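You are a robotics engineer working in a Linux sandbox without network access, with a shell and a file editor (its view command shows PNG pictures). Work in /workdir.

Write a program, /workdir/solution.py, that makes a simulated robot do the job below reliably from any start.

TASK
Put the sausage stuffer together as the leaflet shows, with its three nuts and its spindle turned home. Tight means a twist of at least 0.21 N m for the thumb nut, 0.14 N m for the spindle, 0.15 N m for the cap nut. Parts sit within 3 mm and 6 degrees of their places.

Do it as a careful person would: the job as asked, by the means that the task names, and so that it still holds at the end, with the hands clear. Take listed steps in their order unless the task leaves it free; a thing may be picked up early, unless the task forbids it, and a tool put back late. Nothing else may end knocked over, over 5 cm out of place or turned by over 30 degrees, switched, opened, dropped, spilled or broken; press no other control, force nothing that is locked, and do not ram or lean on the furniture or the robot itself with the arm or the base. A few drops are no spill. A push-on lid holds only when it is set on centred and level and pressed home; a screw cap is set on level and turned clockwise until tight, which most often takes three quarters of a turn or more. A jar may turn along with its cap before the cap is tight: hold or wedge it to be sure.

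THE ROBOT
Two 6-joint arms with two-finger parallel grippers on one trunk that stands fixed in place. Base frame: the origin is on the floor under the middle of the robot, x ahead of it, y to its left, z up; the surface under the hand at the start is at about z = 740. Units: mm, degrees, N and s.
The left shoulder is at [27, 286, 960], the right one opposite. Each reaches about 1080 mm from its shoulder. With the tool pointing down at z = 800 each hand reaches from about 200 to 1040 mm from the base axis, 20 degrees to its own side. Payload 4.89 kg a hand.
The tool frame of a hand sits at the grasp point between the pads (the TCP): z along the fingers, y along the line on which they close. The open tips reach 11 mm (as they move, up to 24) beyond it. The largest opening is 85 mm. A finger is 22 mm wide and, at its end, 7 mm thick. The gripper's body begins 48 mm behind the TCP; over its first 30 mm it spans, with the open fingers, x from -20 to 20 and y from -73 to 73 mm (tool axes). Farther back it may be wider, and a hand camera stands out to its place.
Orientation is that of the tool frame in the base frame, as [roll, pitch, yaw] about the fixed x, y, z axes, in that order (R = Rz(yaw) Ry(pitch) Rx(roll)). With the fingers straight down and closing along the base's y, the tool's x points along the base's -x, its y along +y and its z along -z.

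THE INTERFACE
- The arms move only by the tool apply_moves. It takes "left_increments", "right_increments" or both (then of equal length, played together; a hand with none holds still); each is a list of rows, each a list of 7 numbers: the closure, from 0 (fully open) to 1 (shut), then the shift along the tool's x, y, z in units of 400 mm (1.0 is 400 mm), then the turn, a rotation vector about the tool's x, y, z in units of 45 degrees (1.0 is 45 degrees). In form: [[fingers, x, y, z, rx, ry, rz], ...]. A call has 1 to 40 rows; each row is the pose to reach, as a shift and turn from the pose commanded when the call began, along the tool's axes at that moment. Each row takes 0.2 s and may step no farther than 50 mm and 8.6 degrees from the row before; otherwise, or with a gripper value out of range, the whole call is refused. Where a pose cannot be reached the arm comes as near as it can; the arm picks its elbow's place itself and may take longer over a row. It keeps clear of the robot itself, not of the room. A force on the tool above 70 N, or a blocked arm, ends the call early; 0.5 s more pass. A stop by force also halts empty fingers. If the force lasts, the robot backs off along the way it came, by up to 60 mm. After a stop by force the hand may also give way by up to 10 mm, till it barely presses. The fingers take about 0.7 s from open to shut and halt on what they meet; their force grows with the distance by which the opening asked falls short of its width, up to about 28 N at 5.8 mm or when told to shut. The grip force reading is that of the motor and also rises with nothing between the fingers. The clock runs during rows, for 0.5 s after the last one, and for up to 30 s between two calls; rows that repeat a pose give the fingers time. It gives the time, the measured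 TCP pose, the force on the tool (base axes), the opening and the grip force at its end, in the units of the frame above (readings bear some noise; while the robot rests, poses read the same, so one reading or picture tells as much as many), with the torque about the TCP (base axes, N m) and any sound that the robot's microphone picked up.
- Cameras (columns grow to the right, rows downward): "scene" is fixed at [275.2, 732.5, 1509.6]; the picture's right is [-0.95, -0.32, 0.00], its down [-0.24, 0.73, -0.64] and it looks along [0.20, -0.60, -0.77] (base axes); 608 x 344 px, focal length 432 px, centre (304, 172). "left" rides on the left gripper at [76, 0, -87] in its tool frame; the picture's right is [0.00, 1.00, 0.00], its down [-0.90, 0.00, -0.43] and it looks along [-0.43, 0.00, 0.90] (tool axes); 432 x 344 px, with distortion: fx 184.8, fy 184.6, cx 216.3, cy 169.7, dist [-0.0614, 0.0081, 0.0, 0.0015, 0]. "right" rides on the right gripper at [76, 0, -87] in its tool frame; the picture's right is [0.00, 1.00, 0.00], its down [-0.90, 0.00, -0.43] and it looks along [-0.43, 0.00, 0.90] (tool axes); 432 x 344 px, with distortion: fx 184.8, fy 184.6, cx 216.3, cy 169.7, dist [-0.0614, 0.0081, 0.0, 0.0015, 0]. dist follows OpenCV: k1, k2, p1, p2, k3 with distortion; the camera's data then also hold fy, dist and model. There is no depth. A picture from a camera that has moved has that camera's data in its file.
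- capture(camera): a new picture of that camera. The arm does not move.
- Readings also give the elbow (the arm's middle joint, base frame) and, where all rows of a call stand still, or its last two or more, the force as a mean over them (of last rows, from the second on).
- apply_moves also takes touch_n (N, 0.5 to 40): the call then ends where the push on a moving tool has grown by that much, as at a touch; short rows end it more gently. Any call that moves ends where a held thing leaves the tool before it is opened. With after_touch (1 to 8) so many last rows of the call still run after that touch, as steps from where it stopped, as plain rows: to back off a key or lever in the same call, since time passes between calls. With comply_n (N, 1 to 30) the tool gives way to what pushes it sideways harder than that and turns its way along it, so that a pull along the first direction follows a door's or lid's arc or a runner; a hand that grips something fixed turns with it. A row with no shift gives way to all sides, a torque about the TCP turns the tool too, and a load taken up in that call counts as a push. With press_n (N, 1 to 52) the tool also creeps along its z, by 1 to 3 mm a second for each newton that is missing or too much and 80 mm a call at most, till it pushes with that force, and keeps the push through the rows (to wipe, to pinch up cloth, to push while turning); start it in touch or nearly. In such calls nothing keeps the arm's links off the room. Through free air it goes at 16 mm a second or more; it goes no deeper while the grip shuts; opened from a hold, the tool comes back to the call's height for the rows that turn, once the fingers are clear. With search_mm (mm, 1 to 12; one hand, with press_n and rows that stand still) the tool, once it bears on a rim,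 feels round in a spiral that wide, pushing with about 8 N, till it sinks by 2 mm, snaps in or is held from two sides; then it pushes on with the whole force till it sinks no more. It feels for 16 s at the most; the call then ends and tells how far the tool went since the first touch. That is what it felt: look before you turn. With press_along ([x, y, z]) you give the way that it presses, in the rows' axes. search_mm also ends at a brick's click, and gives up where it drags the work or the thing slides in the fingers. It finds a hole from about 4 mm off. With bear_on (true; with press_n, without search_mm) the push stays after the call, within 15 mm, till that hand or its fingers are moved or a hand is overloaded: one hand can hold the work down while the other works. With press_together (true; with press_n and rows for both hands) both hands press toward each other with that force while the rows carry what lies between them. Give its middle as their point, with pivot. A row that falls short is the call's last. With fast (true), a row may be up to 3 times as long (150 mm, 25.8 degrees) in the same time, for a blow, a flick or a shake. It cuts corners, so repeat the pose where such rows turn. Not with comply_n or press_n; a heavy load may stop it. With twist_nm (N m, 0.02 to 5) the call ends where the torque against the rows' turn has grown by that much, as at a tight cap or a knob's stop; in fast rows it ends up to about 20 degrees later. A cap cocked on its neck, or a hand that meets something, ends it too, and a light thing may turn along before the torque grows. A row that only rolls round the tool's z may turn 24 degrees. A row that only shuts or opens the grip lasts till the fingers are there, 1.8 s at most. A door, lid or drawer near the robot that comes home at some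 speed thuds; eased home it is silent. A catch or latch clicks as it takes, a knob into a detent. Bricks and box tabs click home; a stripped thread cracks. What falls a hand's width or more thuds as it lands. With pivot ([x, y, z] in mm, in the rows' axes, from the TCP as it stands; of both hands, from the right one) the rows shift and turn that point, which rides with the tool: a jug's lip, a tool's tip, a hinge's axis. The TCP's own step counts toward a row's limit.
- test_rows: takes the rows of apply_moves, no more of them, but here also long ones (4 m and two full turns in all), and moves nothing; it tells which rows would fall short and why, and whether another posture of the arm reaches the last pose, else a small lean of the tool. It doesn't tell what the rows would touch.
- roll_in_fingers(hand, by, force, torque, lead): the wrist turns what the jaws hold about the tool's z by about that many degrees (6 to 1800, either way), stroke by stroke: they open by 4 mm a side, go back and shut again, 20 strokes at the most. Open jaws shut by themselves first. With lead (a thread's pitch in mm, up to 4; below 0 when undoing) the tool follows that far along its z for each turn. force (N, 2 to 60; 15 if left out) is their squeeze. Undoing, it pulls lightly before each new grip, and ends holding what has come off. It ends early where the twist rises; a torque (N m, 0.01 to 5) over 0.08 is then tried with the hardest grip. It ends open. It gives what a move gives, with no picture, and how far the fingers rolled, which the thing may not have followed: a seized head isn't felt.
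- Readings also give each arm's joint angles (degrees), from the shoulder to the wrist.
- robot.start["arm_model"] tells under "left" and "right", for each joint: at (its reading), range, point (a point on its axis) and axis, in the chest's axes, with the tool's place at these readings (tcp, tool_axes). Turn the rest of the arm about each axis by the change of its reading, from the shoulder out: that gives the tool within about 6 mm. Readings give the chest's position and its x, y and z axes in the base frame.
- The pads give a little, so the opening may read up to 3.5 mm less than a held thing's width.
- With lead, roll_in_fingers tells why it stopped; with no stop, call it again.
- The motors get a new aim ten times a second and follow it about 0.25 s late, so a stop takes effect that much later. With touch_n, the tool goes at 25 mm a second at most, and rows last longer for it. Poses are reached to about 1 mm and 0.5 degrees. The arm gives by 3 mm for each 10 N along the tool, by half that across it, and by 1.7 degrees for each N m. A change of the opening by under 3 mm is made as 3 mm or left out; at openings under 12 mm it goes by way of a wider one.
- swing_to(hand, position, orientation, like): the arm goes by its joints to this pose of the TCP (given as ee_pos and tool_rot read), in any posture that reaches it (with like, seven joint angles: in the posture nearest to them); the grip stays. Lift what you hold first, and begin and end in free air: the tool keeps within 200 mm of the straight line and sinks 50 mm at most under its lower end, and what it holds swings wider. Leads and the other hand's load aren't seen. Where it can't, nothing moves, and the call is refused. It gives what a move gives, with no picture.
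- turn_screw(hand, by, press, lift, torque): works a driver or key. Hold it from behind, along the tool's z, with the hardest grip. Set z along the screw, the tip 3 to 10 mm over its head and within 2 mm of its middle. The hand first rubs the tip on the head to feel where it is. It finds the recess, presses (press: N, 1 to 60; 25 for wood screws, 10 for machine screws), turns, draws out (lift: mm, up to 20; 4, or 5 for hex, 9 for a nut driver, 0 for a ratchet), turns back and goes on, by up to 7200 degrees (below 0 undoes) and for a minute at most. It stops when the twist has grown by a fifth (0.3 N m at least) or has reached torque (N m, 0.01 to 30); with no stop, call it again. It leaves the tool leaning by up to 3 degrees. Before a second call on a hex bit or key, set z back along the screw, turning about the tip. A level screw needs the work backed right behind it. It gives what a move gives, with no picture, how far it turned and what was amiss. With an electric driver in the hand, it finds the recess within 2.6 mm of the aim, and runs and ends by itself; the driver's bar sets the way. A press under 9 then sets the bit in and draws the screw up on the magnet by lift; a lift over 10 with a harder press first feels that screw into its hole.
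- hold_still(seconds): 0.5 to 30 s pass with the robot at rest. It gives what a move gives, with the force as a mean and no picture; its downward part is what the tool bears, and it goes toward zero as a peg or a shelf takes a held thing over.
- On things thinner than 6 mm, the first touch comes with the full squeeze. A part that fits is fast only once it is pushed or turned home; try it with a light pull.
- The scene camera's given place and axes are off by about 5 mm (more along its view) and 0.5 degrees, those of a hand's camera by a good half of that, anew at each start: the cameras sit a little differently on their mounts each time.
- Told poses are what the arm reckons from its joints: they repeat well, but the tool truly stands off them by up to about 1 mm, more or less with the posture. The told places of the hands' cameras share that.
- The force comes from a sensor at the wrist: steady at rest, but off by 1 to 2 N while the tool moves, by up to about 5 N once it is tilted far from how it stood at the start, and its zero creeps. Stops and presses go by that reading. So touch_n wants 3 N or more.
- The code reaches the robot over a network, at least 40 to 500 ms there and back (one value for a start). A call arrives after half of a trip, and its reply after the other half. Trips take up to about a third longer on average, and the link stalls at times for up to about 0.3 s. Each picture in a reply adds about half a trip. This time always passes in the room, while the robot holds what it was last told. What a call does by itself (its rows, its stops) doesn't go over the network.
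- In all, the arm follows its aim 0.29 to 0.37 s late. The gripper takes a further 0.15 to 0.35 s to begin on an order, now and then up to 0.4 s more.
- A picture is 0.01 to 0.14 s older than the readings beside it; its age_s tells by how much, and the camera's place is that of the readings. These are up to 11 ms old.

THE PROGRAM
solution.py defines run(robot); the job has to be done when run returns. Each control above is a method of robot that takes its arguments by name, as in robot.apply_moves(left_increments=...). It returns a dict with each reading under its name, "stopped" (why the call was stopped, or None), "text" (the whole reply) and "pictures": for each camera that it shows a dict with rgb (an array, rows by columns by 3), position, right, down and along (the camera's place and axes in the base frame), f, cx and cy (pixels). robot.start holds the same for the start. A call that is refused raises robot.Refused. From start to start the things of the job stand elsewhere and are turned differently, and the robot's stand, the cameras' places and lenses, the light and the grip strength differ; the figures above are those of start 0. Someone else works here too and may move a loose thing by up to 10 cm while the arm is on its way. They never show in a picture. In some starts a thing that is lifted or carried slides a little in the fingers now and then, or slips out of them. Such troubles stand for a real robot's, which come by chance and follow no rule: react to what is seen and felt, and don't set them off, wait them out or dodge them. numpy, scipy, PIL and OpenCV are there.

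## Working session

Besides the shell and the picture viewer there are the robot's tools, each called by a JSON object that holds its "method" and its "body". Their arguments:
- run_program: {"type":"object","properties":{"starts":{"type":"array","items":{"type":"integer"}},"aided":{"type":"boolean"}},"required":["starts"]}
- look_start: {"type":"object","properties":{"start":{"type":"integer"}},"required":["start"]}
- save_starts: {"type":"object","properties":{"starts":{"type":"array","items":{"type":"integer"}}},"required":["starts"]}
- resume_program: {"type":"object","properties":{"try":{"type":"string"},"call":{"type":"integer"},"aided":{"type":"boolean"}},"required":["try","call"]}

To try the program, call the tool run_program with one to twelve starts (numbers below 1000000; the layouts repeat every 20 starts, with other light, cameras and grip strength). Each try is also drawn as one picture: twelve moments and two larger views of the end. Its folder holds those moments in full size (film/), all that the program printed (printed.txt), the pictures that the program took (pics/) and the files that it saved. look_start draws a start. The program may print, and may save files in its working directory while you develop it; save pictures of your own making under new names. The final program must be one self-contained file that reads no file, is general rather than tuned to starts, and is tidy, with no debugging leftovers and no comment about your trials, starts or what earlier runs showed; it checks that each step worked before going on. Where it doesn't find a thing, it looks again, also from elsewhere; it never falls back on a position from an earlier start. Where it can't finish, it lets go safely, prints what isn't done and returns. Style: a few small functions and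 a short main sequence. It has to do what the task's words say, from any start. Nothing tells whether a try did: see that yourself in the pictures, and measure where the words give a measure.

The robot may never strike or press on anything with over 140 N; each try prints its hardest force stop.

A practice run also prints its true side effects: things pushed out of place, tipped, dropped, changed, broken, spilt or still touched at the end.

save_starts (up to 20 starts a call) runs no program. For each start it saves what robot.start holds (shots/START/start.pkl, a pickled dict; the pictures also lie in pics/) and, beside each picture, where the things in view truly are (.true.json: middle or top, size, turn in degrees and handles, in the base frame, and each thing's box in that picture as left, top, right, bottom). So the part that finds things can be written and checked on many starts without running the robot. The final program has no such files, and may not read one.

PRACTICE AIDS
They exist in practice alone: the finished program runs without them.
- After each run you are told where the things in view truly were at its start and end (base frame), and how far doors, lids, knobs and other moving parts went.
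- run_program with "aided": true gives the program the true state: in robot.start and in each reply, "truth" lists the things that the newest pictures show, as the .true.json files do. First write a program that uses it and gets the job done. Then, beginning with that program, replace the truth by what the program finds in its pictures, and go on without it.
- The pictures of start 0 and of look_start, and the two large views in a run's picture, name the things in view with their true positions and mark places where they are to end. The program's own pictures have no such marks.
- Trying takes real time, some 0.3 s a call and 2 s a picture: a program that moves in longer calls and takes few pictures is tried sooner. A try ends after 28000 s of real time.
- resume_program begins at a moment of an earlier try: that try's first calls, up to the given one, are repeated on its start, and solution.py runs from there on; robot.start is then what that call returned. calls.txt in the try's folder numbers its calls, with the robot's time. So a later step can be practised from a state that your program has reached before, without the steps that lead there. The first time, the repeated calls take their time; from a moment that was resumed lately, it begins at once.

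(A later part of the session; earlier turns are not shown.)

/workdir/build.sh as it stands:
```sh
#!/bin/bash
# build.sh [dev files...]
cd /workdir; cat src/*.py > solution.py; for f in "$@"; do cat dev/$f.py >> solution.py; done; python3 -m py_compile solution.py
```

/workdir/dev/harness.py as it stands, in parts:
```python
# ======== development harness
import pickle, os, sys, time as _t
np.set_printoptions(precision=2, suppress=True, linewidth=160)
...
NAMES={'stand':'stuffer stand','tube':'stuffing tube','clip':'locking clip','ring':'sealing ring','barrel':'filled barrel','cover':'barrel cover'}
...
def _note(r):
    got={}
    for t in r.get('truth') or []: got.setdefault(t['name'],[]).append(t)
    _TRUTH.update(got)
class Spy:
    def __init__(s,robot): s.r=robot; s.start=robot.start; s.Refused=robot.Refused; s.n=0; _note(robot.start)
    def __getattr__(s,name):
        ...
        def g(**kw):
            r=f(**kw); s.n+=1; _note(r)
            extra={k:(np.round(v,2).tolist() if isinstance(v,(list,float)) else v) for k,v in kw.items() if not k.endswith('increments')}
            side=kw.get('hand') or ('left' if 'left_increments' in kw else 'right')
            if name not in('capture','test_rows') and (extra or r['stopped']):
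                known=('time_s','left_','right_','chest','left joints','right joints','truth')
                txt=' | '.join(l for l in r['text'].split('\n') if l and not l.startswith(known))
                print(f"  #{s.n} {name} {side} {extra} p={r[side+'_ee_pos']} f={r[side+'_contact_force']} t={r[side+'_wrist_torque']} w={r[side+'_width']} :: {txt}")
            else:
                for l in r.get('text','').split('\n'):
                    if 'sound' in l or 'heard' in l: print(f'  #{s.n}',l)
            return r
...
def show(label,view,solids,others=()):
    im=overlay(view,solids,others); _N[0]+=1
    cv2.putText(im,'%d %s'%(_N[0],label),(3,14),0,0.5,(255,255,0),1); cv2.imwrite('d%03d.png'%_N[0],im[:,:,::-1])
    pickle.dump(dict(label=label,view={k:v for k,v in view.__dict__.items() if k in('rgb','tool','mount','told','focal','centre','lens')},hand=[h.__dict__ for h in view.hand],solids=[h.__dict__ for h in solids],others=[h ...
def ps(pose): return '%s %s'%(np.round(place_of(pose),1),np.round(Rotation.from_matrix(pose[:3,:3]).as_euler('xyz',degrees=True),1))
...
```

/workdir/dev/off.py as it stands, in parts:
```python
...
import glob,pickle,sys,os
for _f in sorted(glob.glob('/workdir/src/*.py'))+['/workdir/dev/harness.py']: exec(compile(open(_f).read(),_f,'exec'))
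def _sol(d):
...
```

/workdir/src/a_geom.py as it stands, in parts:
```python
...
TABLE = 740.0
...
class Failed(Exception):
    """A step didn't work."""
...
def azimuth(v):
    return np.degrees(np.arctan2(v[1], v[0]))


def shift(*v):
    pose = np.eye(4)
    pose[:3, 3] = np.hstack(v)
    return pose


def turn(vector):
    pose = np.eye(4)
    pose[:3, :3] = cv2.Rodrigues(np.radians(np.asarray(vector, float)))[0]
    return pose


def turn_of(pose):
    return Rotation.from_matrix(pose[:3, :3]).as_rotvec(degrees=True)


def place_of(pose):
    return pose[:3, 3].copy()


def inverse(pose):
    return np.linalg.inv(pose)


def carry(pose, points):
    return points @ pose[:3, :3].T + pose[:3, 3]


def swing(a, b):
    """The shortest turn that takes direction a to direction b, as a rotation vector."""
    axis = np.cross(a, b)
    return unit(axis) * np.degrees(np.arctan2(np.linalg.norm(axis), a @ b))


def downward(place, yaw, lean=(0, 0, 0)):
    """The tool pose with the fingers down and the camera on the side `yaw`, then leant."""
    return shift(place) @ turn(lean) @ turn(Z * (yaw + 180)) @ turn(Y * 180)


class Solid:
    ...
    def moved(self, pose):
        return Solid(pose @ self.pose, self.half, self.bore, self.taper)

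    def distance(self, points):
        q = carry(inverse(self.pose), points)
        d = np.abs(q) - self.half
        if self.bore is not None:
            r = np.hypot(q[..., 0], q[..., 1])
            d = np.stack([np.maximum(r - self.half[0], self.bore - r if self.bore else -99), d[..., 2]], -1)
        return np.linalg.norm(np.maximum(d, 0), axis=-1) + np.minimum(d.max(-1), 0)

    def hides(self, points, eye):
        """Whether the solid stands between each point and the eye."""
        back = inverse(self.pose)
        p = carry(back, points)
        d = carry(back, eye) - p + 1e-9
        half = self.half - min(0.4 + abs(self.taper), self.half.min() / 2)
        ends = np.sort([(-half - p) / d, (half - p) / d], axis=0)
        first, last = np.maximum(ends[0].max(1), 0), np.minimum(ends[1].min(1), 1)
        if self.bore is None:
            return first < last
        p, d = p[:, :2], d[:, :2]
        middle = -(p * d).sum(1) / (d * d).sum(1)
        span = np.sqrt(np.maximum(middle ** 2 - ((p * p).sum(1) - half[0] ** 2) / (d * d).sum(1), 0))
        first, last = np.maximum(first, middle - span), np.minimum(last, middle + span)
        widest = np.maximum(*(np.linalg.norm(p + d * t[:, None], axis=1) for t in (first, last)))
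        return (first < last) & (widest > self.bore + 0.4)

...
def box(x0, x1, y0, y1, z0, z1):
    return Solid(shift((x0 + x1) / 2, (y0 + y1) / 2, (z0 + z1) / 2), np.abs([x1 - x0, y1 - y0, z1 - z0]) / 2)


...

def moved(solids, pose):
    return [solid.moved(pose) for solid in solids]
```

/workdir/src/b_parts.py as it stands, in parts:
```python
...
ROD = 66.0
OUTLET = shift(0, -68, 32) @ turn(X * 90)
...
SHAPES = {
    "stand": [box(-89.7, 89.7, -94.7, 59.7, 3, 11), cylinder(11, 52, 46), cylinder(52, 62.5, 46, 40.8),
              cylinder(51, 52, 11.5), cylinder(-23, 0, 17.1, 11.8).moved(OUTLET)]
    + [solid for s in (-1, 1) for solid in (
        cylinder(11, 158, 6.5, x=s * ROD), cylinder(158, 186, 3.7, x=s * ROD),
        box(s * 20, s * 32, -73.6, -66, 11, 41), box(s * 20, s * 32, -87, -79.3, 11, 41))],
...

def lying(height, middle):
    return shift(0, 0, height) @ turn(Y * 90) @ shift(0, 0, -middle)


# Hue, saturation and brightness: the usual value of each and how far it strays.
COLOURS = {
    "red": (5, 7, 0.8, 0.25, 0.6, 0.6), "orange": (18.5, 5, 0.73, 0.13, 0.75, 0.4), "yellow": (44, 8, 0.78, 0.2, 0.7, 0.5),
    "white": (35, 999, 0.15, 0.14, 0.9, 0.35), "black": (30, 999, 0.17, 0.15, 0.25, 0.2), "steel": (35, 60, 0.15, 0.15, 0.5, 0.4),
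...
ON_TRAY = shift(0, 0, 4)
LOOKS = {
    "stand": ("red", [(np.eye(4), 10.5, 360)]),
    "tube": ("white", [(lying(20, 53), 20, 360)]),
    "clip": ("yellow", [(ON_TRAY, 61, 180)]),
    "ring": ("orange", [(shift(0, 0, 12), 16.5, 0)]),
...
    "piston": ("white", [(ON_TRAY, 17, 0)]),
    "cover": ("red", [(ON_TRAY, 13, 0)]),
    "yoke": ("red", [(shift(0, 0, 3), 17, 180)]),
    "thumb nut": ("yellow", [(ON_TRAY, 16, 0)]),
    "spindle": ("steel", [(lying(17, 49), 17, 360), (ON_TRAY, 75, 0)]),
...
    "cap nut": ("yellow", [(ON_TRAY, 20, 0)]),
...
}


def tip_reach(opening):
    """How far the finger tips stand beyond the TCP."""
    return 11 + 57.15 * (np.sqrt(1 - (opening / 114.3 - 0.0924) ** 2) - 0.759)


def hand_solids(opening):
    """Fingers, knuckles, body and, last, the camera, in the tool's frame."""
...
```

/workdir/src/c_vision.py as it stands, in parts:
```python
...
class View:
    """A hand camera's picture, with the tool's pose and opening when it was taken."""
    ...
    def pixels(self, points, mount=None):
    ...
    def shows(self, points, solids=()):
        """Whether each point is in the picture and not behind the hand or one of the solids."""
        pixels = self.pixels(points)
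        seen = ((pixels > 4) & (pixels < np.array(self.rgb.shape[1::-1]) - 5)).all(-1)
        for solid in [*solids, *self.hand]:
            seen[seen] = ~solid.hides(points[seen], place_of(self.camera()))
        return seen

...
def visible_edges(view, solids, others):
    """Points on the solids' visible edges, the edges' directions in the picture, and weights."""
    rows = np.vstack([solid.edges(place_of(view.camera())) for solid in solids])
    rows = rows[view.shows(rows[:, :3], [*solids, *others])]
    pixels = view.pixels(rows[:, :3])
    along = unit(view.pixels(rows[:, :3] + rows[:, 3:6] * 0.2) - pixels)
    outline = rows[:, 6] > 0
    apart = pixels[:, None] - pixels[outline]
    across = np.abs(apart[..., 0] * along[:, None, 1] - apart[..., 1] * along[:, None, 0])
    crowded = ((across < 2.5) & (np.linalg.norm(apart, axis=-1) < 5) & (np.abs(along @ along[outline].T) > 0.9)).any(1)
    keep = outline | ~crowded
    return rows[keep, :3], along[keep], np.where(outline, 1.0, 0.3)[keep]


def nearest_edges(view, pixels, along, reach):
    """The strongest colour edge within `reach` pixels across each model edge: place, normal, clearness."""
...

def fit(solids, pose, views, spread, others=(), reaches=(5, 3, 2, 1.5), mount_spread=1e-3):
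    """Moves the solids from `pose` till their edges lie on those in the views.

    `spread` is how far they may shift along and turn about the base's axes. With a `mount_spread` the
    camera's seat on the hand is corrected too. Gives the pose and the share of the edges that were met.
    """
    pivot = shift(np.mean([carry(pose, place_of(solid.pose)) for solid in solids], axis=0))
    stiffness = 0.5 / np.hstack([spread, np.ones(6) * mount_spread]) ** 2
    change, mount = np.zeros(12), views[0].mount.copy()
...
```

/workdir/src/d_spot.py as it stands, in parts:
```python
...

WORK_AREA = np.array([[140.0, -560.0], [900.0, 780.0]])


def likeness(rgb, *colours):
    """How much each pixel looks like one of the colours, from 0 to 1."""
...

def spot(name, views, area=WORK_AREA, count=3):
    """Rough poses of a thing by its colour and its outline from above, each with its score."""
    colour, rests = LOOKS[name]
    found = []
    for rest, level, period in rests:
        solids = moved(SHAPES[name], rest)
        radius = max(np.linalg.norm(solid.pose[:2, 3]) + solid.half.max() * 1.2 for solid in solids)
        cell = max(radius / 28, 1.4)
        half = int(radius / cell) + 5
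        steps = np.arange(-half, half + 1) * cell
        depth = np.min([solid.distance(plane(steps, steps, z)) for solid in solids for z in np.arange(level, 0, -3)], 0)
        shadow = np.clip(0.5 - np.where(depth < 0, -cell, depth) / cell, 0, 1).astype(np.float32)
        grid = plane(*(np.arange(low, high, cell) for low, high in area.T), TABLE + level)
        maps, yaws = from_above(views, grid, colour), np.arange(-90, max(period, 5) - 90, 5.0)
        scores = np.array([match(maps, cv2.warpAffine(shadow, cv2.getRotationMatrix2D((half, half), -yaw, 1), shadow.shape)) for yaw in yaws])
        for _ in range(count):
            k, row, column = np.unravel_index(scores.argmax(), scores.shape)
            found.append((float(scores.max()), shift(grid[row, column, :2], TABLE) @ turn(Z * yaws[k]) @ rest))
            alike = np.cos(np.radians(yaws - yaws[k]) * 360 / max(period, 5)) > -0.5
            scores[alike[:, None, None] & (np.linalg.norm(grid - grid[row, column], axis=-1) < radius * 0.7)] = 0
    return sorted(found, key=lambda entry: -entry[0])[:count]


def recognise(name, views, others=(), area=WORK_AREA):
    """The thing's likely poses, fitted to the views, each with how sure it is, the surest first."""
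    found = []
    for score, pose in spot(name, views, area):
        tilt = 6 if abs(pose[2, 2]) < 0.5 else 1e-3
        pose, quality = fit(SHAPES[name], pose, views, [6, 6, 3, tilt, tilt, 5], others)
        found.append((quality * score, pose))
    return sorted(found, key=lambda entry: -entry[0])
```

```bash
cd /workdir && python3 - <<'P'
p='/workdir/src/a_geom.py'; s=open(p).read()
s=s.replace('''    def hides(self, points, eye):''','''    def skin(self, spacing=5.5):
        """Points all over the solid's surface."""
        steps = [np.linspace(-half, half, int(2 * half / spacing) + 2) for half in self.half]
        points = carry(self.pose, np.stack(np.meshgrid(*steps), -1).reshape(-1, 3))
        depth = -self.distance(points)
        return points[(depth > -0.5) & (depth < (0.5 if self.bore is None else spacing))]

    def hides(self, points, eye):''')
s=s.replace('''def moved(solids, pose):
    return [solid.moved(pose) for solid in solids]
''','''def moved(solids, pose):
    return [solid.moved(pose) for solid in solids]


def middle_of(solids):
    return np.average([place_of(solid.pose) for solid in solids], axis=0, weights=[solid.half.prod() for solid in solids])


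def skin_of(solids):
    return np.vstack([solid.skin() for solid in solids])


def gaps(points, solids, within=30):
    """The least distance from the points to each of the solids that are near."""
    low, high = points.min(0), points.max(0)
    near = [solid for solid in solids if solid.distance((low + high) / 2) < np.linalg.norm(high - low) / 2 + within]
    return np.array([within] + [solid.distance(points).min() for solid in near])


def apart(a, b):
    """How far two poses' origins are from each other, and the angle between their z axes."""
    return np.linalg.norm(place_of(a) - place_of(b)), np.linalg.norm(swing(a[:3, 2], b[:3, 2]))
''')
open(p,'w').write(s)

p='/workdir/src/c_vision.py'; s=open(p).read()
s=s[:s.index('def fit(')]+'''def fit(solids, pose, views, spread, others=(), reaches=(5, 3, 2, 1.5), axes=np.eye(4), mount_spread=1e-3):
    """Moves the solids from `pose` till their edges lie on those in the views.

    `spread` is how far they may shift along and turn about `axes`. With a `mount_spread` the camera's
    seat on the hand is corrected too. Gives the pose and the share of the edges that were met.
    """
    pivot = shift(carry(pose, middle_of(solids)) - place_of(axes)) @ axes
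    stiffness = 0.5 / np.hstack([spread, np.ones(6) * mount_spread]) ** 2
    change = np.zeros(12)

    def posed(x):
        return pivot @ shift(x[:3]) @ turn(x[3:6]) @ inverse(pivot) @ pose

    def misses(x):
        return np.hstack([((view.pixels(carry(posed(x), points), view.mount + x[6:] - change[6:]) - found) * normal).sum(1)
                          for view, points, found, normal in matches])

    for reach in reaches:
        matches, weights, clear = [], [], []
        for view in views:
            points, along, weight = visible_edges(view, moved(solids, posed(change)), others)
            if len(points):
                found, normal, clearness = nearest_edges(view, view.pixels(points), along, reach)
                matches.append((view, carry(inverse(posed(change)), points), found, normal))
                weights, clear = np.hstack([weights, weight]), np.hstack([clear, clearness])
        if len(weights) < 12:
            return pose, 0.0
        miss, step = misses(change), np.zeros(12)
        slopes = np.column_stack([(misses(change + 0.01 * axis) - miss) / 0.01 if k < 1e5 else 0 * miss
                                  for axis, k in zip(np.eye(12), stiffness)])
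        for width in (1.0, 0.7, 0.5, 0.4, 0.4, 0.4):
            trust = weights * clear / (1 + ((miss + slopes @ step) / (width * reach)) ** 2) ** 2
            step = -np.linalg.solve(slopes.T @ (slopes * trust[:, None]) + np.diag(stiffness),
                                    slopes.T @ (trust * miss) + stiffness * change)
        change = change + step
        views[0].mount += step[6:]
    met = clear * np.exp(-0.5 * ((miss + slopes @ step) / 0.7) ** 2)
    return posed(change), float(weights @ met / weights.sum())


'''
s=s.replace('''    rows = rows[view.shows(rows[:, :3], [*solids, *others])]
''','''    rows = rows[view.shows(rows[:, :3], [*solids, *others])]
    if not len(rows):
        return [], [], []
''')
open(p,'w').write(s)

p='/workdir/src/d_spot.py'; s=open(p).read()
s=s.replace("WORK_AREA = np.array([[140.0, -560.0], [900.0, 780.0]])\n\n\n","")
s=s.replace("def spot(name, views, area=WORK_AREA, count=3):","def spot(name, views, area, count):")
s=s[:s.index('def recognise')]+'''def recognise(name, views, area, others=(), count=3):
    """The thing's likely poses within the area, fitted to the views, each with how sure it is, the surest first."""
    found = []
    for score, rough in spot(name, views, area, count):
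        tilt = 6 if is_lying(rough) else 1e-3
        for pitch in (-7, 0, 7) if is_lying(rough) else (0,):
            middle = shift(middle_of(SHAPES[name]))
            start = rough @ middle @ turn(Y * pitch) @ inverse(middle)
            pose, quality = fit(SHAPES[name], start, views, [6, 6, 4, tilt, tilt, 5], others)
            found.append((quality * score, pose))
    return sorted(found, key=lambda entry: -entry[0])


'''
open(p,'w').write(s)

p='/workdir/src/b_parts.py'; s=open(p).read()
s=s.replace('''def lying(height, middle):
    return shift(0, 0, height) @ turn(Y * 90) @ shift(0, 0, -middle)
''','''def lying(height, middle):
    return shift(0, 0, height) @ turn(Y * 90) @ shift(0, 0, -middle)


def is_lying(pose):
    return abs(pose[2, 2]) < 0.5
''')
s=s.replace('''def tip_reach(opening):''','''# The leaflet's steps: the part, its seat in the stand's frame, and how deep it goes in before it is turned.
STEPS = [
    ("tube", OUTLET @ shift(0, 0, -25.5), 25.5), ("clip", shift(0, -76.45, 14), 27), ("ring", shift(0, 0, 52), 10.5),
    ("barrel", shift(0, 0, 57), 5.5), ("piston", shift(0, 0, 112), 30), ("cover", shift(0, 0, 136), 6),
    ("yoke", shift(0, 0, 158), 28), ("thumb nut", shift(ROD, 0, 174), 4.5), ("thumb nut", shift(-ROD, 0, 174), 4.5),
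    ("spindle", shift(0, 0, 150.6), 12), ("hand grip", shift(0, 0, 223), 26), ("cap nut", shift(0, 0, 239), 2.5),
]
# Pitch, and a twist with a margin over the one asked for. Each thread takes six turns.
THREADS = {"thumb nut": (1.25, 0.3), "spindle": (2.0, 0.22), "cap nut": (1.25, 0.21)}
THREAD_TURNS = 6

# The width between the pads, and places for the finger tips in the part's frame, the best first.
END_GRIPS = {
    "clip": (5, [(0, 0, 42)]), "ring": (10.5, [(0, 34.8, 1.2), (0, -34.8, 1.2)]),
    "barrel": (79.5, [(0, 0, 55), (0, 0, 66)]), "piston": (22, [(0, 0, 20)]), "cover": (39.7, [(0, 0, 12)]),
    "yoke": (30, [(x, 0, z) for z in (3, 7, 11) for x in (0, -22, 22)]), "thumb nut": (29.8, [(0, 0, 3), (0, 0, 7)]),
    "spindle": (27.7, [(0, 0, 59)]), "hand grip": (75, [(0, 0, 2), (0, 0, 5)]), "cap nut": (26.6, [(0, 0, 4), (0, 0, 8)]),
}
SIDE_GRIPS = {
    "tube": (18, [(depth, 0, z) for depth in (8, 5) for z in (62, 68, 76, 84)]),
    "spindle": (13, [(depth, 0, z) for depth in (7, 4) for z in (32, 40, 24, 16)]),
}


def tip_reach(opening):''')
s+='''def grips(name, from_side):
    """The part's width and the tool's poses for holding it, in its frame."""
    width, places = (SIDE_GRIPS if from_side else END_GRIPS)[name]
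    ways = [turn(Y * -90) @ turn(Z * yaw) for yaw in (180, 0)] if from_side else [np.eye(4)]
    return width, [shift(place) @ way @ downward(Z * tip_reach(width), 0) for way in ways for place in places]


def stances(name, pose, grip):
    """The tool's poses for a grip on a part at `pose`, wherever the part looks the same."""
    if is_lying(grip):
        return [min((pose @ turn(Z * spin) @ grip for spin in np.arange(0, 360, 0.5)), key=lambda tool: tool[2, 2])]
    return [pose @ turn(Z * spin) @ grip for spin in range(0, 360, 180 if name in ("clip", "yoke") else 15)]


'''
open(p,'w').write(s)
P
cat > src/e_arm.py <<'E'
# ---------------------------------------------------------------- moving an arm

class Arm:
    """One arm, moved to poses in the base frame, and the part that it holds."""

    def __init__(self, robot, side):
        self.robot, self.side, self.sign = robot, side, 1 if side == "left" else -1
        self.mount, self.stand = np.zeros(6), None
        self.closure, self.part, self.held, self.width = 0.0, None, None, None
        self.read(robot.start)

    def read(self, reply):
        self.pose = shift(reply[self.side + "_ee_pos"])
        self.pose[:3, :3] = Rotation.from_euler("xyz", reply[self.side + "_tool_rot"], degrees=True).as_matrix()
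        self.aim = self.pose
        self.opening, self.force = reply[self.side + "_width"], np.array(reply[self.side + "_contact_force"])
        return reply

    def wrist(self, pose):
        """The pose's lean, its yaw, and the wrist's angle for it, which is 0 with the camera toward the arm."""
        lean = swing(-Z, pose[:3, 2])
        out = pose[:2, 3] - [60, 420 * self.sign]
        middle = azimuth(out) + self.sign * np.degrees(np.arcsin(133 / max(np.linalg.norm(out), 140))) + 180
        angle = (azimuth((turn(-lean) @ pose)[:3, 0]) - middle + 180) % 360 - 180
        return lean, middle + angle, angle

    def over(self, place, angle=0):
        """The pose with the fingers down at a place and the wrist at that angle."""
        _, yaw, now = self.wrist(downward(place, 0))
        return downward(place, yaw - now + angle)

    def path(self, goal):
        """Poses on a straight line to the goal that keep the wrist within its range."""
        (lean0, yaw0, _), (lean1, yaw1, _) = self.wrist(self.aim), self.wrist(goal)
        start, way = place_of(self.aim), place_of(goal) - place_of(self.aim)
        count = int(max(np.linalg.norm(way) / 40, (abs(yaw1 - yaw0) + np.linalg.norm(lean1 - lean0)) / 8)) + 1
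        return [downward(start + way * t, yaw0 + (yaw1 - yaw0) * t, lean0 + (lean1 - lean0) * t)
                for t in np.arange(1, count + 1) / count]

    def play(self, poses, **options):
        """Runs through the poses; tells whether nothing stopped the arm."""
        steps = [inverse(self.aim) @ pose for pose in poses]
        rows = [[self.closure, *map(float, place_of(step) / 400), *map(float, turn_of(step) / 45)] for step in steps]
        reply = self.read(self.robot.apply_moves(**{self.side + "_increments": rows}, **options))
        if self.part and self.opening < self.width - 3:
            part, self.part = self.part, None
            raise Failed(f"the {part} slipped out of the fingers")
        return not reply["stopped"]

    def move(self, goal, rest=0, **options):
        """Goes straight to the goal; tells whether it got there without a touch."""
        poses = self.path(goal)
        while poses:
            batch, poses = poses[:18], poses[18:]
            if not self.play(batch + ([] if poses else batch[-1:] * rest), **options):
                if options:
                    return False
                raise Failed(f"the {self.side} arm was stopped on its way")
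            if apart(self.pose, batch[-1])[0] > 12:
                raise Failed(f"the {self.side} arm doesn't reach its aim")
            if poses or not rest:
                self.aim = batch[-1]
        return True

    def slide(self, way, **options):
        return self.move(shift(way) @ self.aim, **options)

    def approach(self, goal):
        """Goes slowly to a goal near other things, and corrects what is left."""
        if not self.move(goal, touch_n=7):
            raise Failed(f"something is in the {self.side} hand's way")
        for _ in range(3):
            self.move(goal, rest=2)
            left = inverse(goal) @ self.pose
            if max(np.linalg.norm(place_of(left)), np.linalg.norm(turn_of(left))) < 0.35:
                break

    def press(self, way, force, poses=None, **options):
        """Pushes along a direction of the base frame."""
        self.play(poses or [self.aim] * 3, press_n=force, press_along=(way @ self.aim[:3, :3]).tolist(), **options)

    def fingers(self, opening):
        self.closure = float(np.clip(1 - opening / 85, 0, 1))
        self.play([self.aim] * 2)

    def let_go(self, play=7):
        self.part = None
        self.fingers(self.opening + 2 * play)

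    def roll(self, degrees, pitch, torque):
        """Screws on what is between the jaws; gives how far the fingers rolled and why they stopped."""
        reply = self.read(self.robot.roll_in_fingers(hand=self.side, by=degrees, lead=pitch, torque=torque))
        self.closure = float(np.clip(1 - self.opening / 85, 0, 1))
        return reply["fingers rolled"], reply["stopped"]

    def load(self):
        """The held part's solids, in the tool's frame."""
        return moved(SHAPES[self.part], self.held) if self.part else []

    def look(self):
        return View(self.robot.capture(camera=self.side)["pictures"][self.side], self.mount, self.pose, self.opening)


E
cat > src/f_bench.py <<'E'
# ---------------------------------------------------------------- what is on the table

WORK_AREA = np.array([[140.0, -560.0], [900.0, 780.0]])
OVER_LOOSE_THINGS = TABLE + 120
LEVEL = [4, 4, 0.5, 1e-3, 1e-3, 4]


class Bench:
    """The arms, the loose things as they were last seen, and the stand with what is built on it."""

    def __init__(self, robot):
        self.arms = Arm(robot, "left"), Arm(robot, "right")
        self.wanted = [name for name, _, _ in STEPS]
        self.built = list(SHAPES["stand"])
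        self.loose, self.misses, self.surveys = [], [], 0

    def other(self, arm):
        return self.arms[arm is self.arms[0]]

    def stuffer(self, arm):
        return moved(self.built, arm.stand)

    def obstacles(self, arm):
        table = box(0, 1200, -900, 900, 0, TABLE)
        return [table, *self.stuffer(arm), *(solid for name, pose in self.loose for solid in moved(SHAPES[name], pose))]

    def safe_height(self, arm):
        """The TCP's height at which the hand and its load pass over everything."""
        top = TABLE + skin_of(self.built)[:, 2].max()
        return top + 25 + skin_of(hand_solids(arm.opening)[:1] + arm.load())[:, 2].max()

    def rise(self, arm):
        if arm.aim[2, 3] < self.safe_height(arm):
            arm.slide(Z * (self.safe_height(arm) - arm.aim[2, 3]))

    def travel(self, arm, goal):
        """Goes to the place over the goal at a safe height."""
        self.rise(arm)
        arm.move(shift(Z * max(self.safe_height(arm) - goal[2, 3], 0)) @ goal, rest=3)

    def park(self, arm):
        place = np.array([400, 100 + 480 * arm.sign, TABLE + 330])
        if np.linalg.norm(place_of(arm.pose) - place) > 10:
            self.travel(arm, arm.over(place))

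    def view(self, arm, place, angle):
        """A picture from over a place, from as low as the hand can safely go, down to the place's height."""
        hand, things = skin_of(hand_solids(arm.opening) + arm.load()), self.obstacles(arm)
        goal = arm.over(place, angle)
        while gaps(carry(goal, hand), things).min() < 12:
            goal = shift(Z * 15) @ goal
        if apart(arm.aim, goal)[0] > 50 or min(gaps(carry(pose, hand), things).min() for pose in arm.path(goal)) < 12:
            self.travel(arm, goal)
            if not arm.move(goal, touch_n=7):
                raise Failed(f"something is in the {arm.side} hand's way")
        arm.move(goal, rest=3)
        return arm.look()

    def overview(self, arm):
        """Four pictures of the arm's side of the table, from other places each time."""
        self.park(self.other(arm))
        dx, dy, yaw = ((0, 0, 180), (-50, -50, 155), (50, 50, 205))[self.surveys % 3]
        views = []
        for x, y in ((420, 360), (560, 360), (560, 140), (420, 140)):
            self.travel(arm, downward([x + dx, 140 + y * arm.sign + dy, TABLE + 290], yaw))
            views.append(arm.look())
        return views

    def measure_stand(self, arm, views):
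        """Finds the stand in the views, then takes its place and the camera's seat from straight above it."""
        guesses = [fit(self.built, pose, views, LEVEL) for _, pose in spot("stand", views, WORK_AREA, 3)]
        arm.stand = max(guesses, key=lambda guess: guess[1])[0]
        place = place_of(arm.stand) * [1, 1, 0] + Z * (self.safe_height(arm) + 10)
        views = [self.view(arm, place, angle) for angle in (-100, 0, 100)]
        arm.stand, quality = fit(self.built, arm.stand, views, LEVEL, reaches=(7, 5, 4, 3, 2, 1.5, 1.5), mount_spread=[4, 4, 6, 0.5, 0.5, 0.5])
        if quality < 0.3:
            arm.stand = None
            raise Failed("the stand wasn't found")

    def stand_in_place(self, arm, view):
        """Whether the view shows the stand where it was measured."""
        pose, quality = fit(self.built, arm.stand, [view], LEVEL, moved(arm.load(), view.tool))
        return quality > 0.25 and apart(pose, arm.stand)[0] < 2 and np.linalg.norm(turn_of(inverse(arm.stand) @ pose)) < 1.5

    def survey(self):
        """Looks over the whole table with both hands and notes the stand, the trays and the parts still wanted."""
        views = []
        for arm in self.arms[::-1]:
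            arm.fingers(85)
            own = self.overview(arm)
            if arm.stand is None or not self.stand_in_place(arm, own[-1]):
                self.measure_stand(arm, own)
            views += own
        self.surveys += 1
        self.loose, taken = [], self.stuffer(self.arms[0])
        for name in LOOKS:
            count = 1 if "tray" in name else self.wanted.count(name)
            guesses = recognise(name, views, WORK_AREA, count=4) if count else []
            for sure, pose in sorted(guesses, key=lambda guess: -guess[0] * self.doubt(name, guess[1])):
                solids = moved(SHAPES[name], pose)
                if count and sure > 0.05 and gaps(middle_of(solids)[None], taken).min() > 6:
                    count -= 1
                    self.loose.append((name, pose @ turn(Z * 180 * ("tray" in name and pose[0, 0] < 0))))
                    taken = taken + solids * ("tray" not in name)

    def doubt(self, name, pose):
        """A factor that halves each time a closer look didn't find the part at this place."""
        return 0.5 ** sum(missed == name and apart(pose, place)[0] < 30 for missed, place in self.misses)

    def close_views(self, arm, name, pose):
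        """Two pictures of a part from opposite sides, across it if it is long."""
        middle = middle_of(moved(SHAPES[name], pose))
        place = np.array([*middle[:2], max(OVER_LOOSE_THINGS, middle[2] + 100)])
        across = arm.wrist(downward(place, azimuth(pose[:3, 2]) + 90))[2] if is_lying(pose) else 90
        angles = np.clip([across % 180, across % 180 - 180], -150, 150)
        return [self.view(arm, place, angle) for angle in sorted(angles, key=lambda a: abs(a - arm.wrist(arm.aim)[2]))]

    def locate(self, name):
        """The exact pose of a loose part, and the arm on its side."""
        if name not in dict(self.loose):
            raise Failed(f"the {name} wasn't found")
        _, guess = self.loose.pop([found for found, _ in self.loose].index(name))
        for _ in range(3):
            middle = middle_of(moved(SHAPES[name], guess))
            arm = self.arms[int(middle[1] < self.arms[0].stand[1, 3])]
            self.park(self.other(arm))
            arm.fingers(85)
            views = self.close_views(arm, name, guess)
            found = [(sure, np.linalg.norm(middle_of(moved(SHAPES[name], pose)) - middle), pose)
                     for sure, pose in recognise(name, views, middle[:2] + [[-170], [170]], self.stuffer(arm))]
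            sure, off, pose = max(found, key=lambda entry: entry[0] / (1 + entry[1] / 250))
            if sure < 0.1:
                break
            if off < 20 and abs(pose[:3, 2] @ guess[:3, 2]) > 0.85:
                return arm, pose
            guess = pose
        self.misses.append((name, guess))
        raise Failed(f"the {name} isn't where it was seen")


E
cat > src/g_steps.py <<'E'
# ---------------------------------------------------------------- taking a part and putting it on

def best_stance(arm, poses, opening, things):
    """The tool pose that keeps the hand clearest of the things and the wrist nearest its middle, with its cost."""
    hand = skin_of(hand_solids(opening))

    def cost(pose):
        gap, angle = gaps(carry(pose, hand), things), abs(arm.wrist(pose)[2])
        return (np.maximum(6 - gap, 0) ** 2).sum() / 6 + 30 * (gap < 1).sum() + (angle / 120) ** 2 + 5 * max(angle - 160, 0)

    return min(((cost(pose), pose) for pose in poses), key=lambda entry: entry[0])


def choose_grip(bench, arm, name, pose, seat):
    """The width, the grip, the jaws' opening and the tool's pose that suit both the part's place and its seat."""
    width, options = grips(name, is_lying(pose))
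    plans = []
    for rank, grip in enumerate(options):
        later = 0
        if is_lying(seat) == is_lying(pose):
            later = best_stance(arm, stances(name, seat, grip), min(width + 14, 85), bench.stuffer(arm))[0]
        for play in (8, 5, 2.5):
            opening = min(width + 2 * play, 85)
            cost, tool = best_stance(arm, stances(name, pose, grip), opening, bench.obstacles(arm))
            plans.append((cost + later + 0.6 * rank + 20 / play, grip, opening, tool))
    return width, *min(plans, key=lambda plan: plan[0])[1:]


def grasp(arm, name, pose, grip, tool, width):
    """Goes round the part, sees that it is still there, and shuts the fingers on it."""
    arm.approach(tool)
    seen, quality = fit(SHAPES[name], pose, [arm.look()], [2, 2, 0.5, 0.3, 0.3, 2], axes=tool)
    if quality < 0.25 or apart(seen, pose)[0] > 3.5:
        raise Failed(f"the {name} has been moved")
    missed = place_of(inverse(arm.pose) @ tool) * [1, 0, 1]
    arm.fingers(0)
    if abs(arm.opening - width) > 2.2:
        arm.let_go()
        raise Failed(f"the fingers didn't get the {name}")
    arm.part, arm.held, arm.width = name, shift(missed) @ inverse(grip), arm.opening


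def measure_held(arm):
    """Looks whether the held part has slid or swung between the pads, and notes where it is now."""
    view, shape, tool = arm.look(), SHAPES[arm.part], arm.pose
    pads = shift(Z * (tip_reach(arm.width) - 6))
    spread = [3, 0.3, 3, 0.3, 5, 0.3]
    pose, quality = fit(shape, tool @ arm.held, [view], spread, axes=tool)
    for sink, swung in ((6, 0), (0, 12), (0, -12), (12, 0), (0, 25), (0, -25)):
        start = tool @ pads @ shift(Z * sink) @ turn(Y * swung) @ inverse(pads) @ arm.held
        rival, rating = fit(shape, start, [view], spread, axes=tool)
        if rating > quality + 0.08:
            pose, quality = rival, rating
    off, angle = apart(pose, tool @ arm.held)
    if quality > 0.3 and (off > 2.5 or angle > 3):
        arm.held = inverse(tool) @ pose
    return view


def hand_over(bench, giver):
    """Passes a part that is held from its side to the other hand, which takes it from its end."""
    taker, name = bench.other(giver), giver.part
    width, (grip, *_) = grips(name, False)
    pose = shift(450, 0, TABLE + 310) @ turn(X * -45 * taker.sign) @ shift(-place_of(grip))
    bench.travel(giver, giver.over([450, 100 * giver.sign, TABLE + 300]))
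    measure_held(giver)
    giver.move(stances(name, pose, inverse(giver.held))[0], rest=3)
    pose, hand = giver.pose @ giver.held, moved(hand_solids(giver.opening + 20), giver.pose)
    views = []
    for back, spin in ((70, 50), (25, -50)):
        tool = best_stance(taker, stances(name, pose, grip), 60, hand)[1]
        taker.move(tool @ shift(Z * -140) if not views else taker.aim)
        taker.approach(tool @ shift(Z * -back) @ turn(Z * spin))
        views.append(taker.look())
    pose, _ = fit(SHAPES[name], pose, views, [3] * 6, hand[:2] + hand[3:5])
    tool = best_stance(taker, stances(name, pose, grip), width + 16, hand)[1]
    taker.move(tool @ shift(Z * -25))
    taker.fingers(width + 16)
    grasp(taker, name, pose, grip, tool, width)
    giver.let_go(10)
    giver.move(giver.aim @ shift(Z * -70))
    bench.park(giver)
    return taker


def pick_up(bench, name, seat):
    """Takes a part from where it lies so that it can go to its seat; gives the arm that holds it."""
    arm, pose = bench.locate(name)
    width, grip, opening, tool = choose_grip(bench, arm, name, pose, arm.stand @ seat)
    bench.descend(arm, tool)
    arm.fingers(opening)
    grasp(arm, name, pose, grip, tool, width)
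    bench.taken_from = pose
    bench.rise(arm)
    return hand_over(bench, arm) if is_lying(pose) and not is_lying(seat) else arm


def line_up(bench, arm, seat, depth):
    """Brings the held part to just before the way into its seat; gives the tool's pose for the seated part."""
    def goal():
        poses = stances(arm.part, arm.stand @ seat, inverse(arm.held))
        return best_stance(arm, poses, min(arm.width + 14, 85), bench.stuffer(arm))[1]

    def before():
        return shift((arm.stand @ seat)[:3, 2] * (depth + 6)) @ goal()

    bench.travel(arm, before())
    if not bench.stand_in_place(arm, measure_held(arm)):
        bench.measure_stand(arm, bench.overview(arm))
    for _ in range(3):
        held = arm.held
        if np.linalg.norm(turn_of(inverse(arm.aim) @ goal())) > 10 or np.linalg.norm((before() - arm.aim)[:2, 3]) > 15:
            bench.travel(arm, before())
        arm.approach(before())
        measure_held(arm)
        if arm.held is held:
            return goal()
    raise Failed(f"the {arm.part} keeps sliding in the fingers")


def push_in(arm, goal, way, slack):
    """Pushes the held part to the goal, feeling round where it meets a rim; tells whether it got there."""
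    def short():
        return (place_of(goal) - place_of(arm.pose)) @ way

    for search in (2, 4, None):
        arm.slide(way * (short() + 4), touch_n=5)
        if short() < slack or not search:
            return short() < slack
        arm.press(way, 9, search_mm=search)


def catch_thread(arm, axis):
    """Gives the held part its first third of a turn; tells whether it then withstands a light pull."""
    start = inverse(axis) @ arm.aim
    arm.press(-Z, 4, [axis @ turn(Z * -angle) @ start for angle in range(8, 121, 8)])
    caught = not arm.slide(Z * 5, touch_n=4)
    return caught


def tighten(arm, name, seat):
    """Screws a part whose thread has caught down to its seat, till the twist is reached."""
    pitch, torque = THREADS[name]
    grip = grips(name, False)[1][0]
    left = THREAD_TURNS * 360 - 120
    while left > -900:
        arm.move(arm.over(carry(seat, place_of(grip)) + Z * pitch * max(left, 0) / 360), rest=2)
        rolled, stopped = arm.roll(1800, pitch, torque)
        left -= max(rolled, 60)
        if stopped and "torque asked" in stopped and left < 500:
            return
    raise Failed(f"the {name} doesn't get tight")


def put_on(bench, arm, seat, depth):
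    """Puts the held part into its seat, screws it home if it has a thread, and lets go of it."""
    name = arm.part
    start = seat @ shift(Z * THREADS[name][0] * THREAD_TURNS) if name in THREADS else seat
    for _ in range(3):
        goal = line_up(bench, arm, start, depth)
        way = -(arm.stand @ seat)[:3, 2]
        if name == "ring":
            arm.move(goal, touch_n=4)
            break
        if push_in(arm, goal, way, min(depth / 2 + 0.5, 3)):
            if name not in THREADS:
                arm.press(way, 10)
                break
            if catch_thread(arm, arm.pose @ arm.held):
                break
        arm.slide(-way * (depth + 6))
    else:
        raise Failed(f"the {name} doesn't go into its seat")
    arm.let_go()
    if name in THREADS:
        tighten(arm, name, arm.stand @ seat)


def check_seat(bench, arm, name, seat):
    """Looks from one side after another till the part is seen in its seat."""
    seat = arm.stand @ seat
    arm.slide(Z * 60)
    arm.move(arm.aim, rest=2)
    views = [arm.look()]
    for angle in (-100, 100, None):
        pose, quality = fit(SHAPES[name], seat, views, [1.5, 1.5, 3, 4, 4, 1], bench.stuffer(arm))
        off, tilt = apart(pose, seat)
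        if quality > 0.25 and off < 3 and tilt < 5:
            return
        if angle:
            views.append(bench.view(arm, place_of(views[0].tool), angle))
    raise Failed(f"the {name} isn't in its seat")


def put_back(bench, arm):
    """Sets down what the arm holds where it was taken from, and lifts the hand clear."""
    if arm.part:
        solids = moved(SHAPES[arm.part], bench.taken_from)
        hanging = middle_of(moved(arm.load(), arm.aim))
        goal = shift(middle_of(solids) - hanging - Z * 10) @ arm.aim
        bench.travel(arm, goal)
        arm.move(goal, touch_n=4)
        arm.let_go()
    bench.rise(arm)


def assemble(bench, name, seat, depth):
    """One step of the leaflet; after a mishap it looks over the table and begins the step again."""
    for tries_left in range(4, -1, -1):
        try:
            if not bench.loose or tries_left < 4:
                bench.survey()
            arm = pick_up(bench, name, seat)
            put_on(bench, arm, seat, depth)
            check_seat(bench, arm, name, seat)
            bench.built += moved(SHAPES[name], seat)
            bench.wanted.remove(name)
            return
        except Failed as mishap:
            print(mishap)
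            for arm in bench.arms:
                put_back(bench, arm)
            if not tries_left:
                raise


def run(robot):
    bench = Bench(robot)
    try:
        for name, seat, depth in STEPS:
            assemble(bench, name, seat, depth)
        print("The sausage stuffer is put together.")
    except (Failed, robot.Refused) as reason:
        print(f"Stopped: {reason}. Not put on: {', '.join(bench.wanted)}.")
    for arm in bench.arms:
        put_back(bench, arm)
        bench.park(arm)
E
python3 - <<'P'
p='/workdir/src/f_bench.py'; s=open(p).read()
old=s[s.index("    def view(self, arm, place, angle):"):s.index("    def overview(")]
new='''    def descend(self, arm, goal):
        """Goes to the goal, but no lower than over the loose things; by way of a safe height unless it is near."""
        goal = shift(Z * max(OVER_LOOSE_THINGS - goal[2, 3], 0)) @ goal
        hand, things = skin_of(hand_solids(arm.opening) + arm.load()), self.stuffer(arm)
        if apart(arm.aim, goal)[0] > 60 or min(gaps(carry(pose, hand), things).min() for pose in arm.path(goal)) < 12:
            self.travel(arm, goal)
            if gaps(carry(goal, hand), things).min() < 12:
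                return
            if gaps(carry(goal, hand), things, 120).min() < 120 and not arm.move(goal, touch_n=7):
                raise Failed(f"something is in the {arm.side} hand's way")
        arm.move(goal, rest=3)

    def view(self, arm, place, angle):
        """A picture from a place, or from as little above it as the stand allows."""
        hand, goal = skin_of(hand_solids(arm.opening) + arm.load()), arm.over(place, angle)
        while gaps(carry(goal, hand), self.stuffer(arm)).min() < 12:
            goal = shift(Z * 15) @ goal
        self.descend(arm, goal)
        return arm.look()

'''
s=s.replace(old,new)
s=s.replace("self.loose, self.misses, self.surveys = [], [], 0","self.loose, self.misses, self.surveys, self.taken_from = [], [], 0, None")
open(p,'w').write(s)
p='/workdir/src/b_parts.py'; s=open(p).read()
a=s.index('LOOKS = {'); b=s.index('}\n',a)
s=s[:a]+'''LOOKS = {
    "stand": ("red", [(np.eye(4), 10.5, 360)]),
    "blue tray": ("blue", [(np.eye(4), 12, 180)]),
    "green tray": ("green", [(np.eye(4), 12, 180)]),
    "barrel": ("meat", [(ON_TRAY, 88, 0)]),
    "ring": ("orange", [(shift(0, 0, 12), 16.5, 0)]),
    "piston": ("white", [(ON_TRAY, 17, 0)]),
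    "cover": ("red", [(ON_TRAY, 13, 0)]),
    "yoke": ("red", [(shift(0, 0, 3), 17, 180)]),
    "hand grip": ("black", [(ON_TRAY, 14, 0)]),
    "tube": ("white", [(lying(20, 53), 20, 360)]),
    "clip": ("yellow", [(ON_TRAY, 61, 180)]),
    "thumb nut": ("yellow", [(ON_TRAY, 16, 0)]),
    "cap nut": ("yellow", [(ON_TRAY, 20, 0)]),
    "spindle": ("steel", [(lying(17, 49), 17, 360), (ON_TRAY, 75, 0)]),
'''+s[b:]
open(p,'w').write(s)
P
cat > dev/log.py <<'E'

# ======== development hooks
TN={**NAMES,'blue tray':'barrel tray','green tray':'spindle tray'}
CEN={'stand':[0,-17.5,93],'tube':[0,0,53.3],'spindle':[0,0,49],'clip':[0,0,29],'ring':[0,0,2.5],'barrel':[0,0,42.5],'piston':[0,0,19],'cover':[0,0,11],'yoke':[0,0,8],'thumb nut':[0,0,6.5],'hand grip':[0,0,8],'cap nut':[0,0,8.5]}
_SPY=[None]; _B=[None]
def err(name,pose):
    tr=_TRUTH.get(TN.get(name,name))
    if not tr: return ''
    c=carry(pose,np.array(CEN.get(name,[0,0,12]),float)); t=min(tr,key=lambda t:np.linalg.norm(c-t['centre']))
    return 'err%s tilt%s'%(np.round(c-t['centre'],1),t['tilt'])
def nameof(solids): return next((n for n,s in SHAPES.items() if s is solids),'stand')
def log(*a): print('[%d %.0fs]'%(_SPY[0].n,_SPY[0].t),*a)
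_fit=fit; _LAST=[]
def fit(solids,pose,views,spread,*a,**k):
    p,q=_fit(solids,pose,views,spread,*a,**k); who=sys._getframe(1).f_code.co_name; n=nameof(solids)
    if who in('recognise','<listcomp>','measure_held') or (who=='measure_stand' and 'mount_spread' not in k): _LAST.append((q,p,views)); return p,q
    d=inverse(pose)@p
    log('  fit',who,n,'q%.2f'%q,'d',np.round(place_of(p)-place_of(pose),1),np.round(turn_of(d),1),err(n,p),len(views))
    show('%s %s %.2f'%(who,n,q),views[-1],moved(solids,p),a[0] if a else ()); return p,q
_rec=recognise
def recognise(name,views,area,*a,**k):
    F=_rec(name,views,area,*a,**k)
    if len(views)<4:
        log('  recognise',name,' | '.join('%.2f %s %s %s'%(s,np.round(place_of(p)),np.round(p[:3,2],2),err(name,p)) for s,p in F[:(4 if name in('tube','spindle') else 2)]))
        for v in views: show('rec %s %.2f'%(name,F[0][0]),v,moved(SHAPES[name],F[0][1]))
    return F
_mh=measure_held
def measure_held(arm):
    _LAST.clear(); h=arm.held; v=_mh(arm); q,p,_=_LAST[0]; b=max(_LAST,key=lambda e:e[0])
    f=lambda p:'%s %s'%(np.round(place_of(inverse(arm.pose)@p)-place_of(h),1),np.round(turn_of(inverse(arm.pose)@p@inverse(h)),1))
    log('  held',arm.part,'q%.2f'%q,f(p),('best q%.2f %s'%(b[0],f(b[1])) if b[0]>q+.03 else ''),'CHANGED' if arm.held is not h else '',err(arm.part,arm.pose@arm.held),'w',arm.opening)
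    show('held %s %.2f'%(arm.part,q),v,moved(SHAPES[arm.part],arm.pose@arm.held)); return v
_sv=Bench.survey
def _survey(self):
    _sv(self); log('survey',[a.mount for a in self.arms]); print('     '+'; '.join('%s %s'%(n,err(n,p) or np.round(place_of(p))) for n,p in self.loose))
Bench.survey=_survey
_cg=choose_grip
def choose_grip(bench,arm,name,pose,seat):
    r=_cg(bench,arm,name,pose,seat); w,g,o,t=r
    log('  grip',name,np.round(place_of(g),1),'open',o,'angle %.0f'%arm.wrist(t)[2],'gaps',np.sort(gaps(carry(t,skin_of(hand_solids(o))),bench.obstacles(arm)))[:3].round(1)); return r
_pi=push_in
def push_in(arm,goal,way,slack):
    r=_pi(arm,goal,way,slack); log('  push_in',r,'left',np.round(place_of(goal)-place_of(arm.pose),1),'angle %.0f'%arm.wrist(goal)[2],'gap',gaps(carry(goal,skin_of(hand_solids(min(85,arm.width+14)))),_B[0].stuffer(arm)).min().round(1)); return r
_as=assemble
def assemble(bench,name,seat,depth):
    _B[0]=bench; k=len(STEPS)-len(bench.wanted)
    pickle.dump(dict(arms=[{a:b for a,b in arm.__dict__.items() if a!='robot'} for arm in bench.arms],k=k,loose=bench.loose,misses=bench.misses,surveys=bench.surveys),open('state%d.pkl'%k,'wb'))
    log('STEP',k,name); _as(bench,name,seat,depth)
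    t=_TRUTH.get(TN.get(name,name)); log('DONE',name,err(name,bench.arms[0].stand@seat))
_run=run
def restore(robot,folder,k):
    _SPY[0]=robot=Spy(robot); bench=Bench(robot); st=pickle.load(open(glob.glob('/workdir/runs/%s/state%d.pkl'%(folder,k))[0],'rb'))
    for arm,d in zip(bench.arms,st['arms']): arm.__dict__.update(d); arm.read(robot.start)
    bench.loose,bench.misses,bench.surveys=st['loose'],st['misses'],st['surveys']
    for name,seat,_ in STEPS[:k]: bench.built+=moved(SHAPES[name],seat); bench.wanted.remove(name)
    _B[0]=bench; return robot,bench
def run(robot):
    _SPY[0]=Spy(robot); _run(_SPY[0]); print('.\n'*400)
E
python3 - <<'P'
p='/workdir/dev/harness.py'; s=open(p).read()
s=s.replace("import pickle, os, sys,","import pickle, glob, os, sys,")
s=s.replace("s.n=0; _note","s.n=0; s.t=0; _note")
s=s.replace("r=f(**kw); s.n+=1; _note(r)","r=f(**kw); s.n+=1; s.t=r.get('time_s',s.t); _note(r)")
s=s.replace("if name not in('capture','test_rows') and (extra or r['stopped']):","if name not in('capture','test_rows') and (r['stopped'] or set(extra)-{'touch_n'}):")
s=s.replace("""print(f"  #{s.n} {name}""","""txt=txt.replace('the force on the tool changed by as much as was asked; the commanded pose now lies on the row\\'s line, as far along as the tool got','touch'); extra.pop('press_along',0)
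                print(f"    #{s.n} {name[:5]}""")
s=s.replace("('rgb','tool','mount','told','focal','centre','lens')","('rgb','tool','mount','focal','centre','lens')")
open(p,'w').write(s)
P
./build.sh harness log && wc solution.py src/*
```

```text
  1097   6673  54326 solution.py
   184    970   7094 src/a_geom.py
   121   1091   6712 src/b_parts.py
   123    841   6486 src/c_vision.py
    80    586   4566 src/d_spot.py
   103    579   5002 src/e_arm.py
   147    898   7480 src/f_bench.py
   237   1260   9858 src/g_steps.py
  2092  12898 101524 total
```

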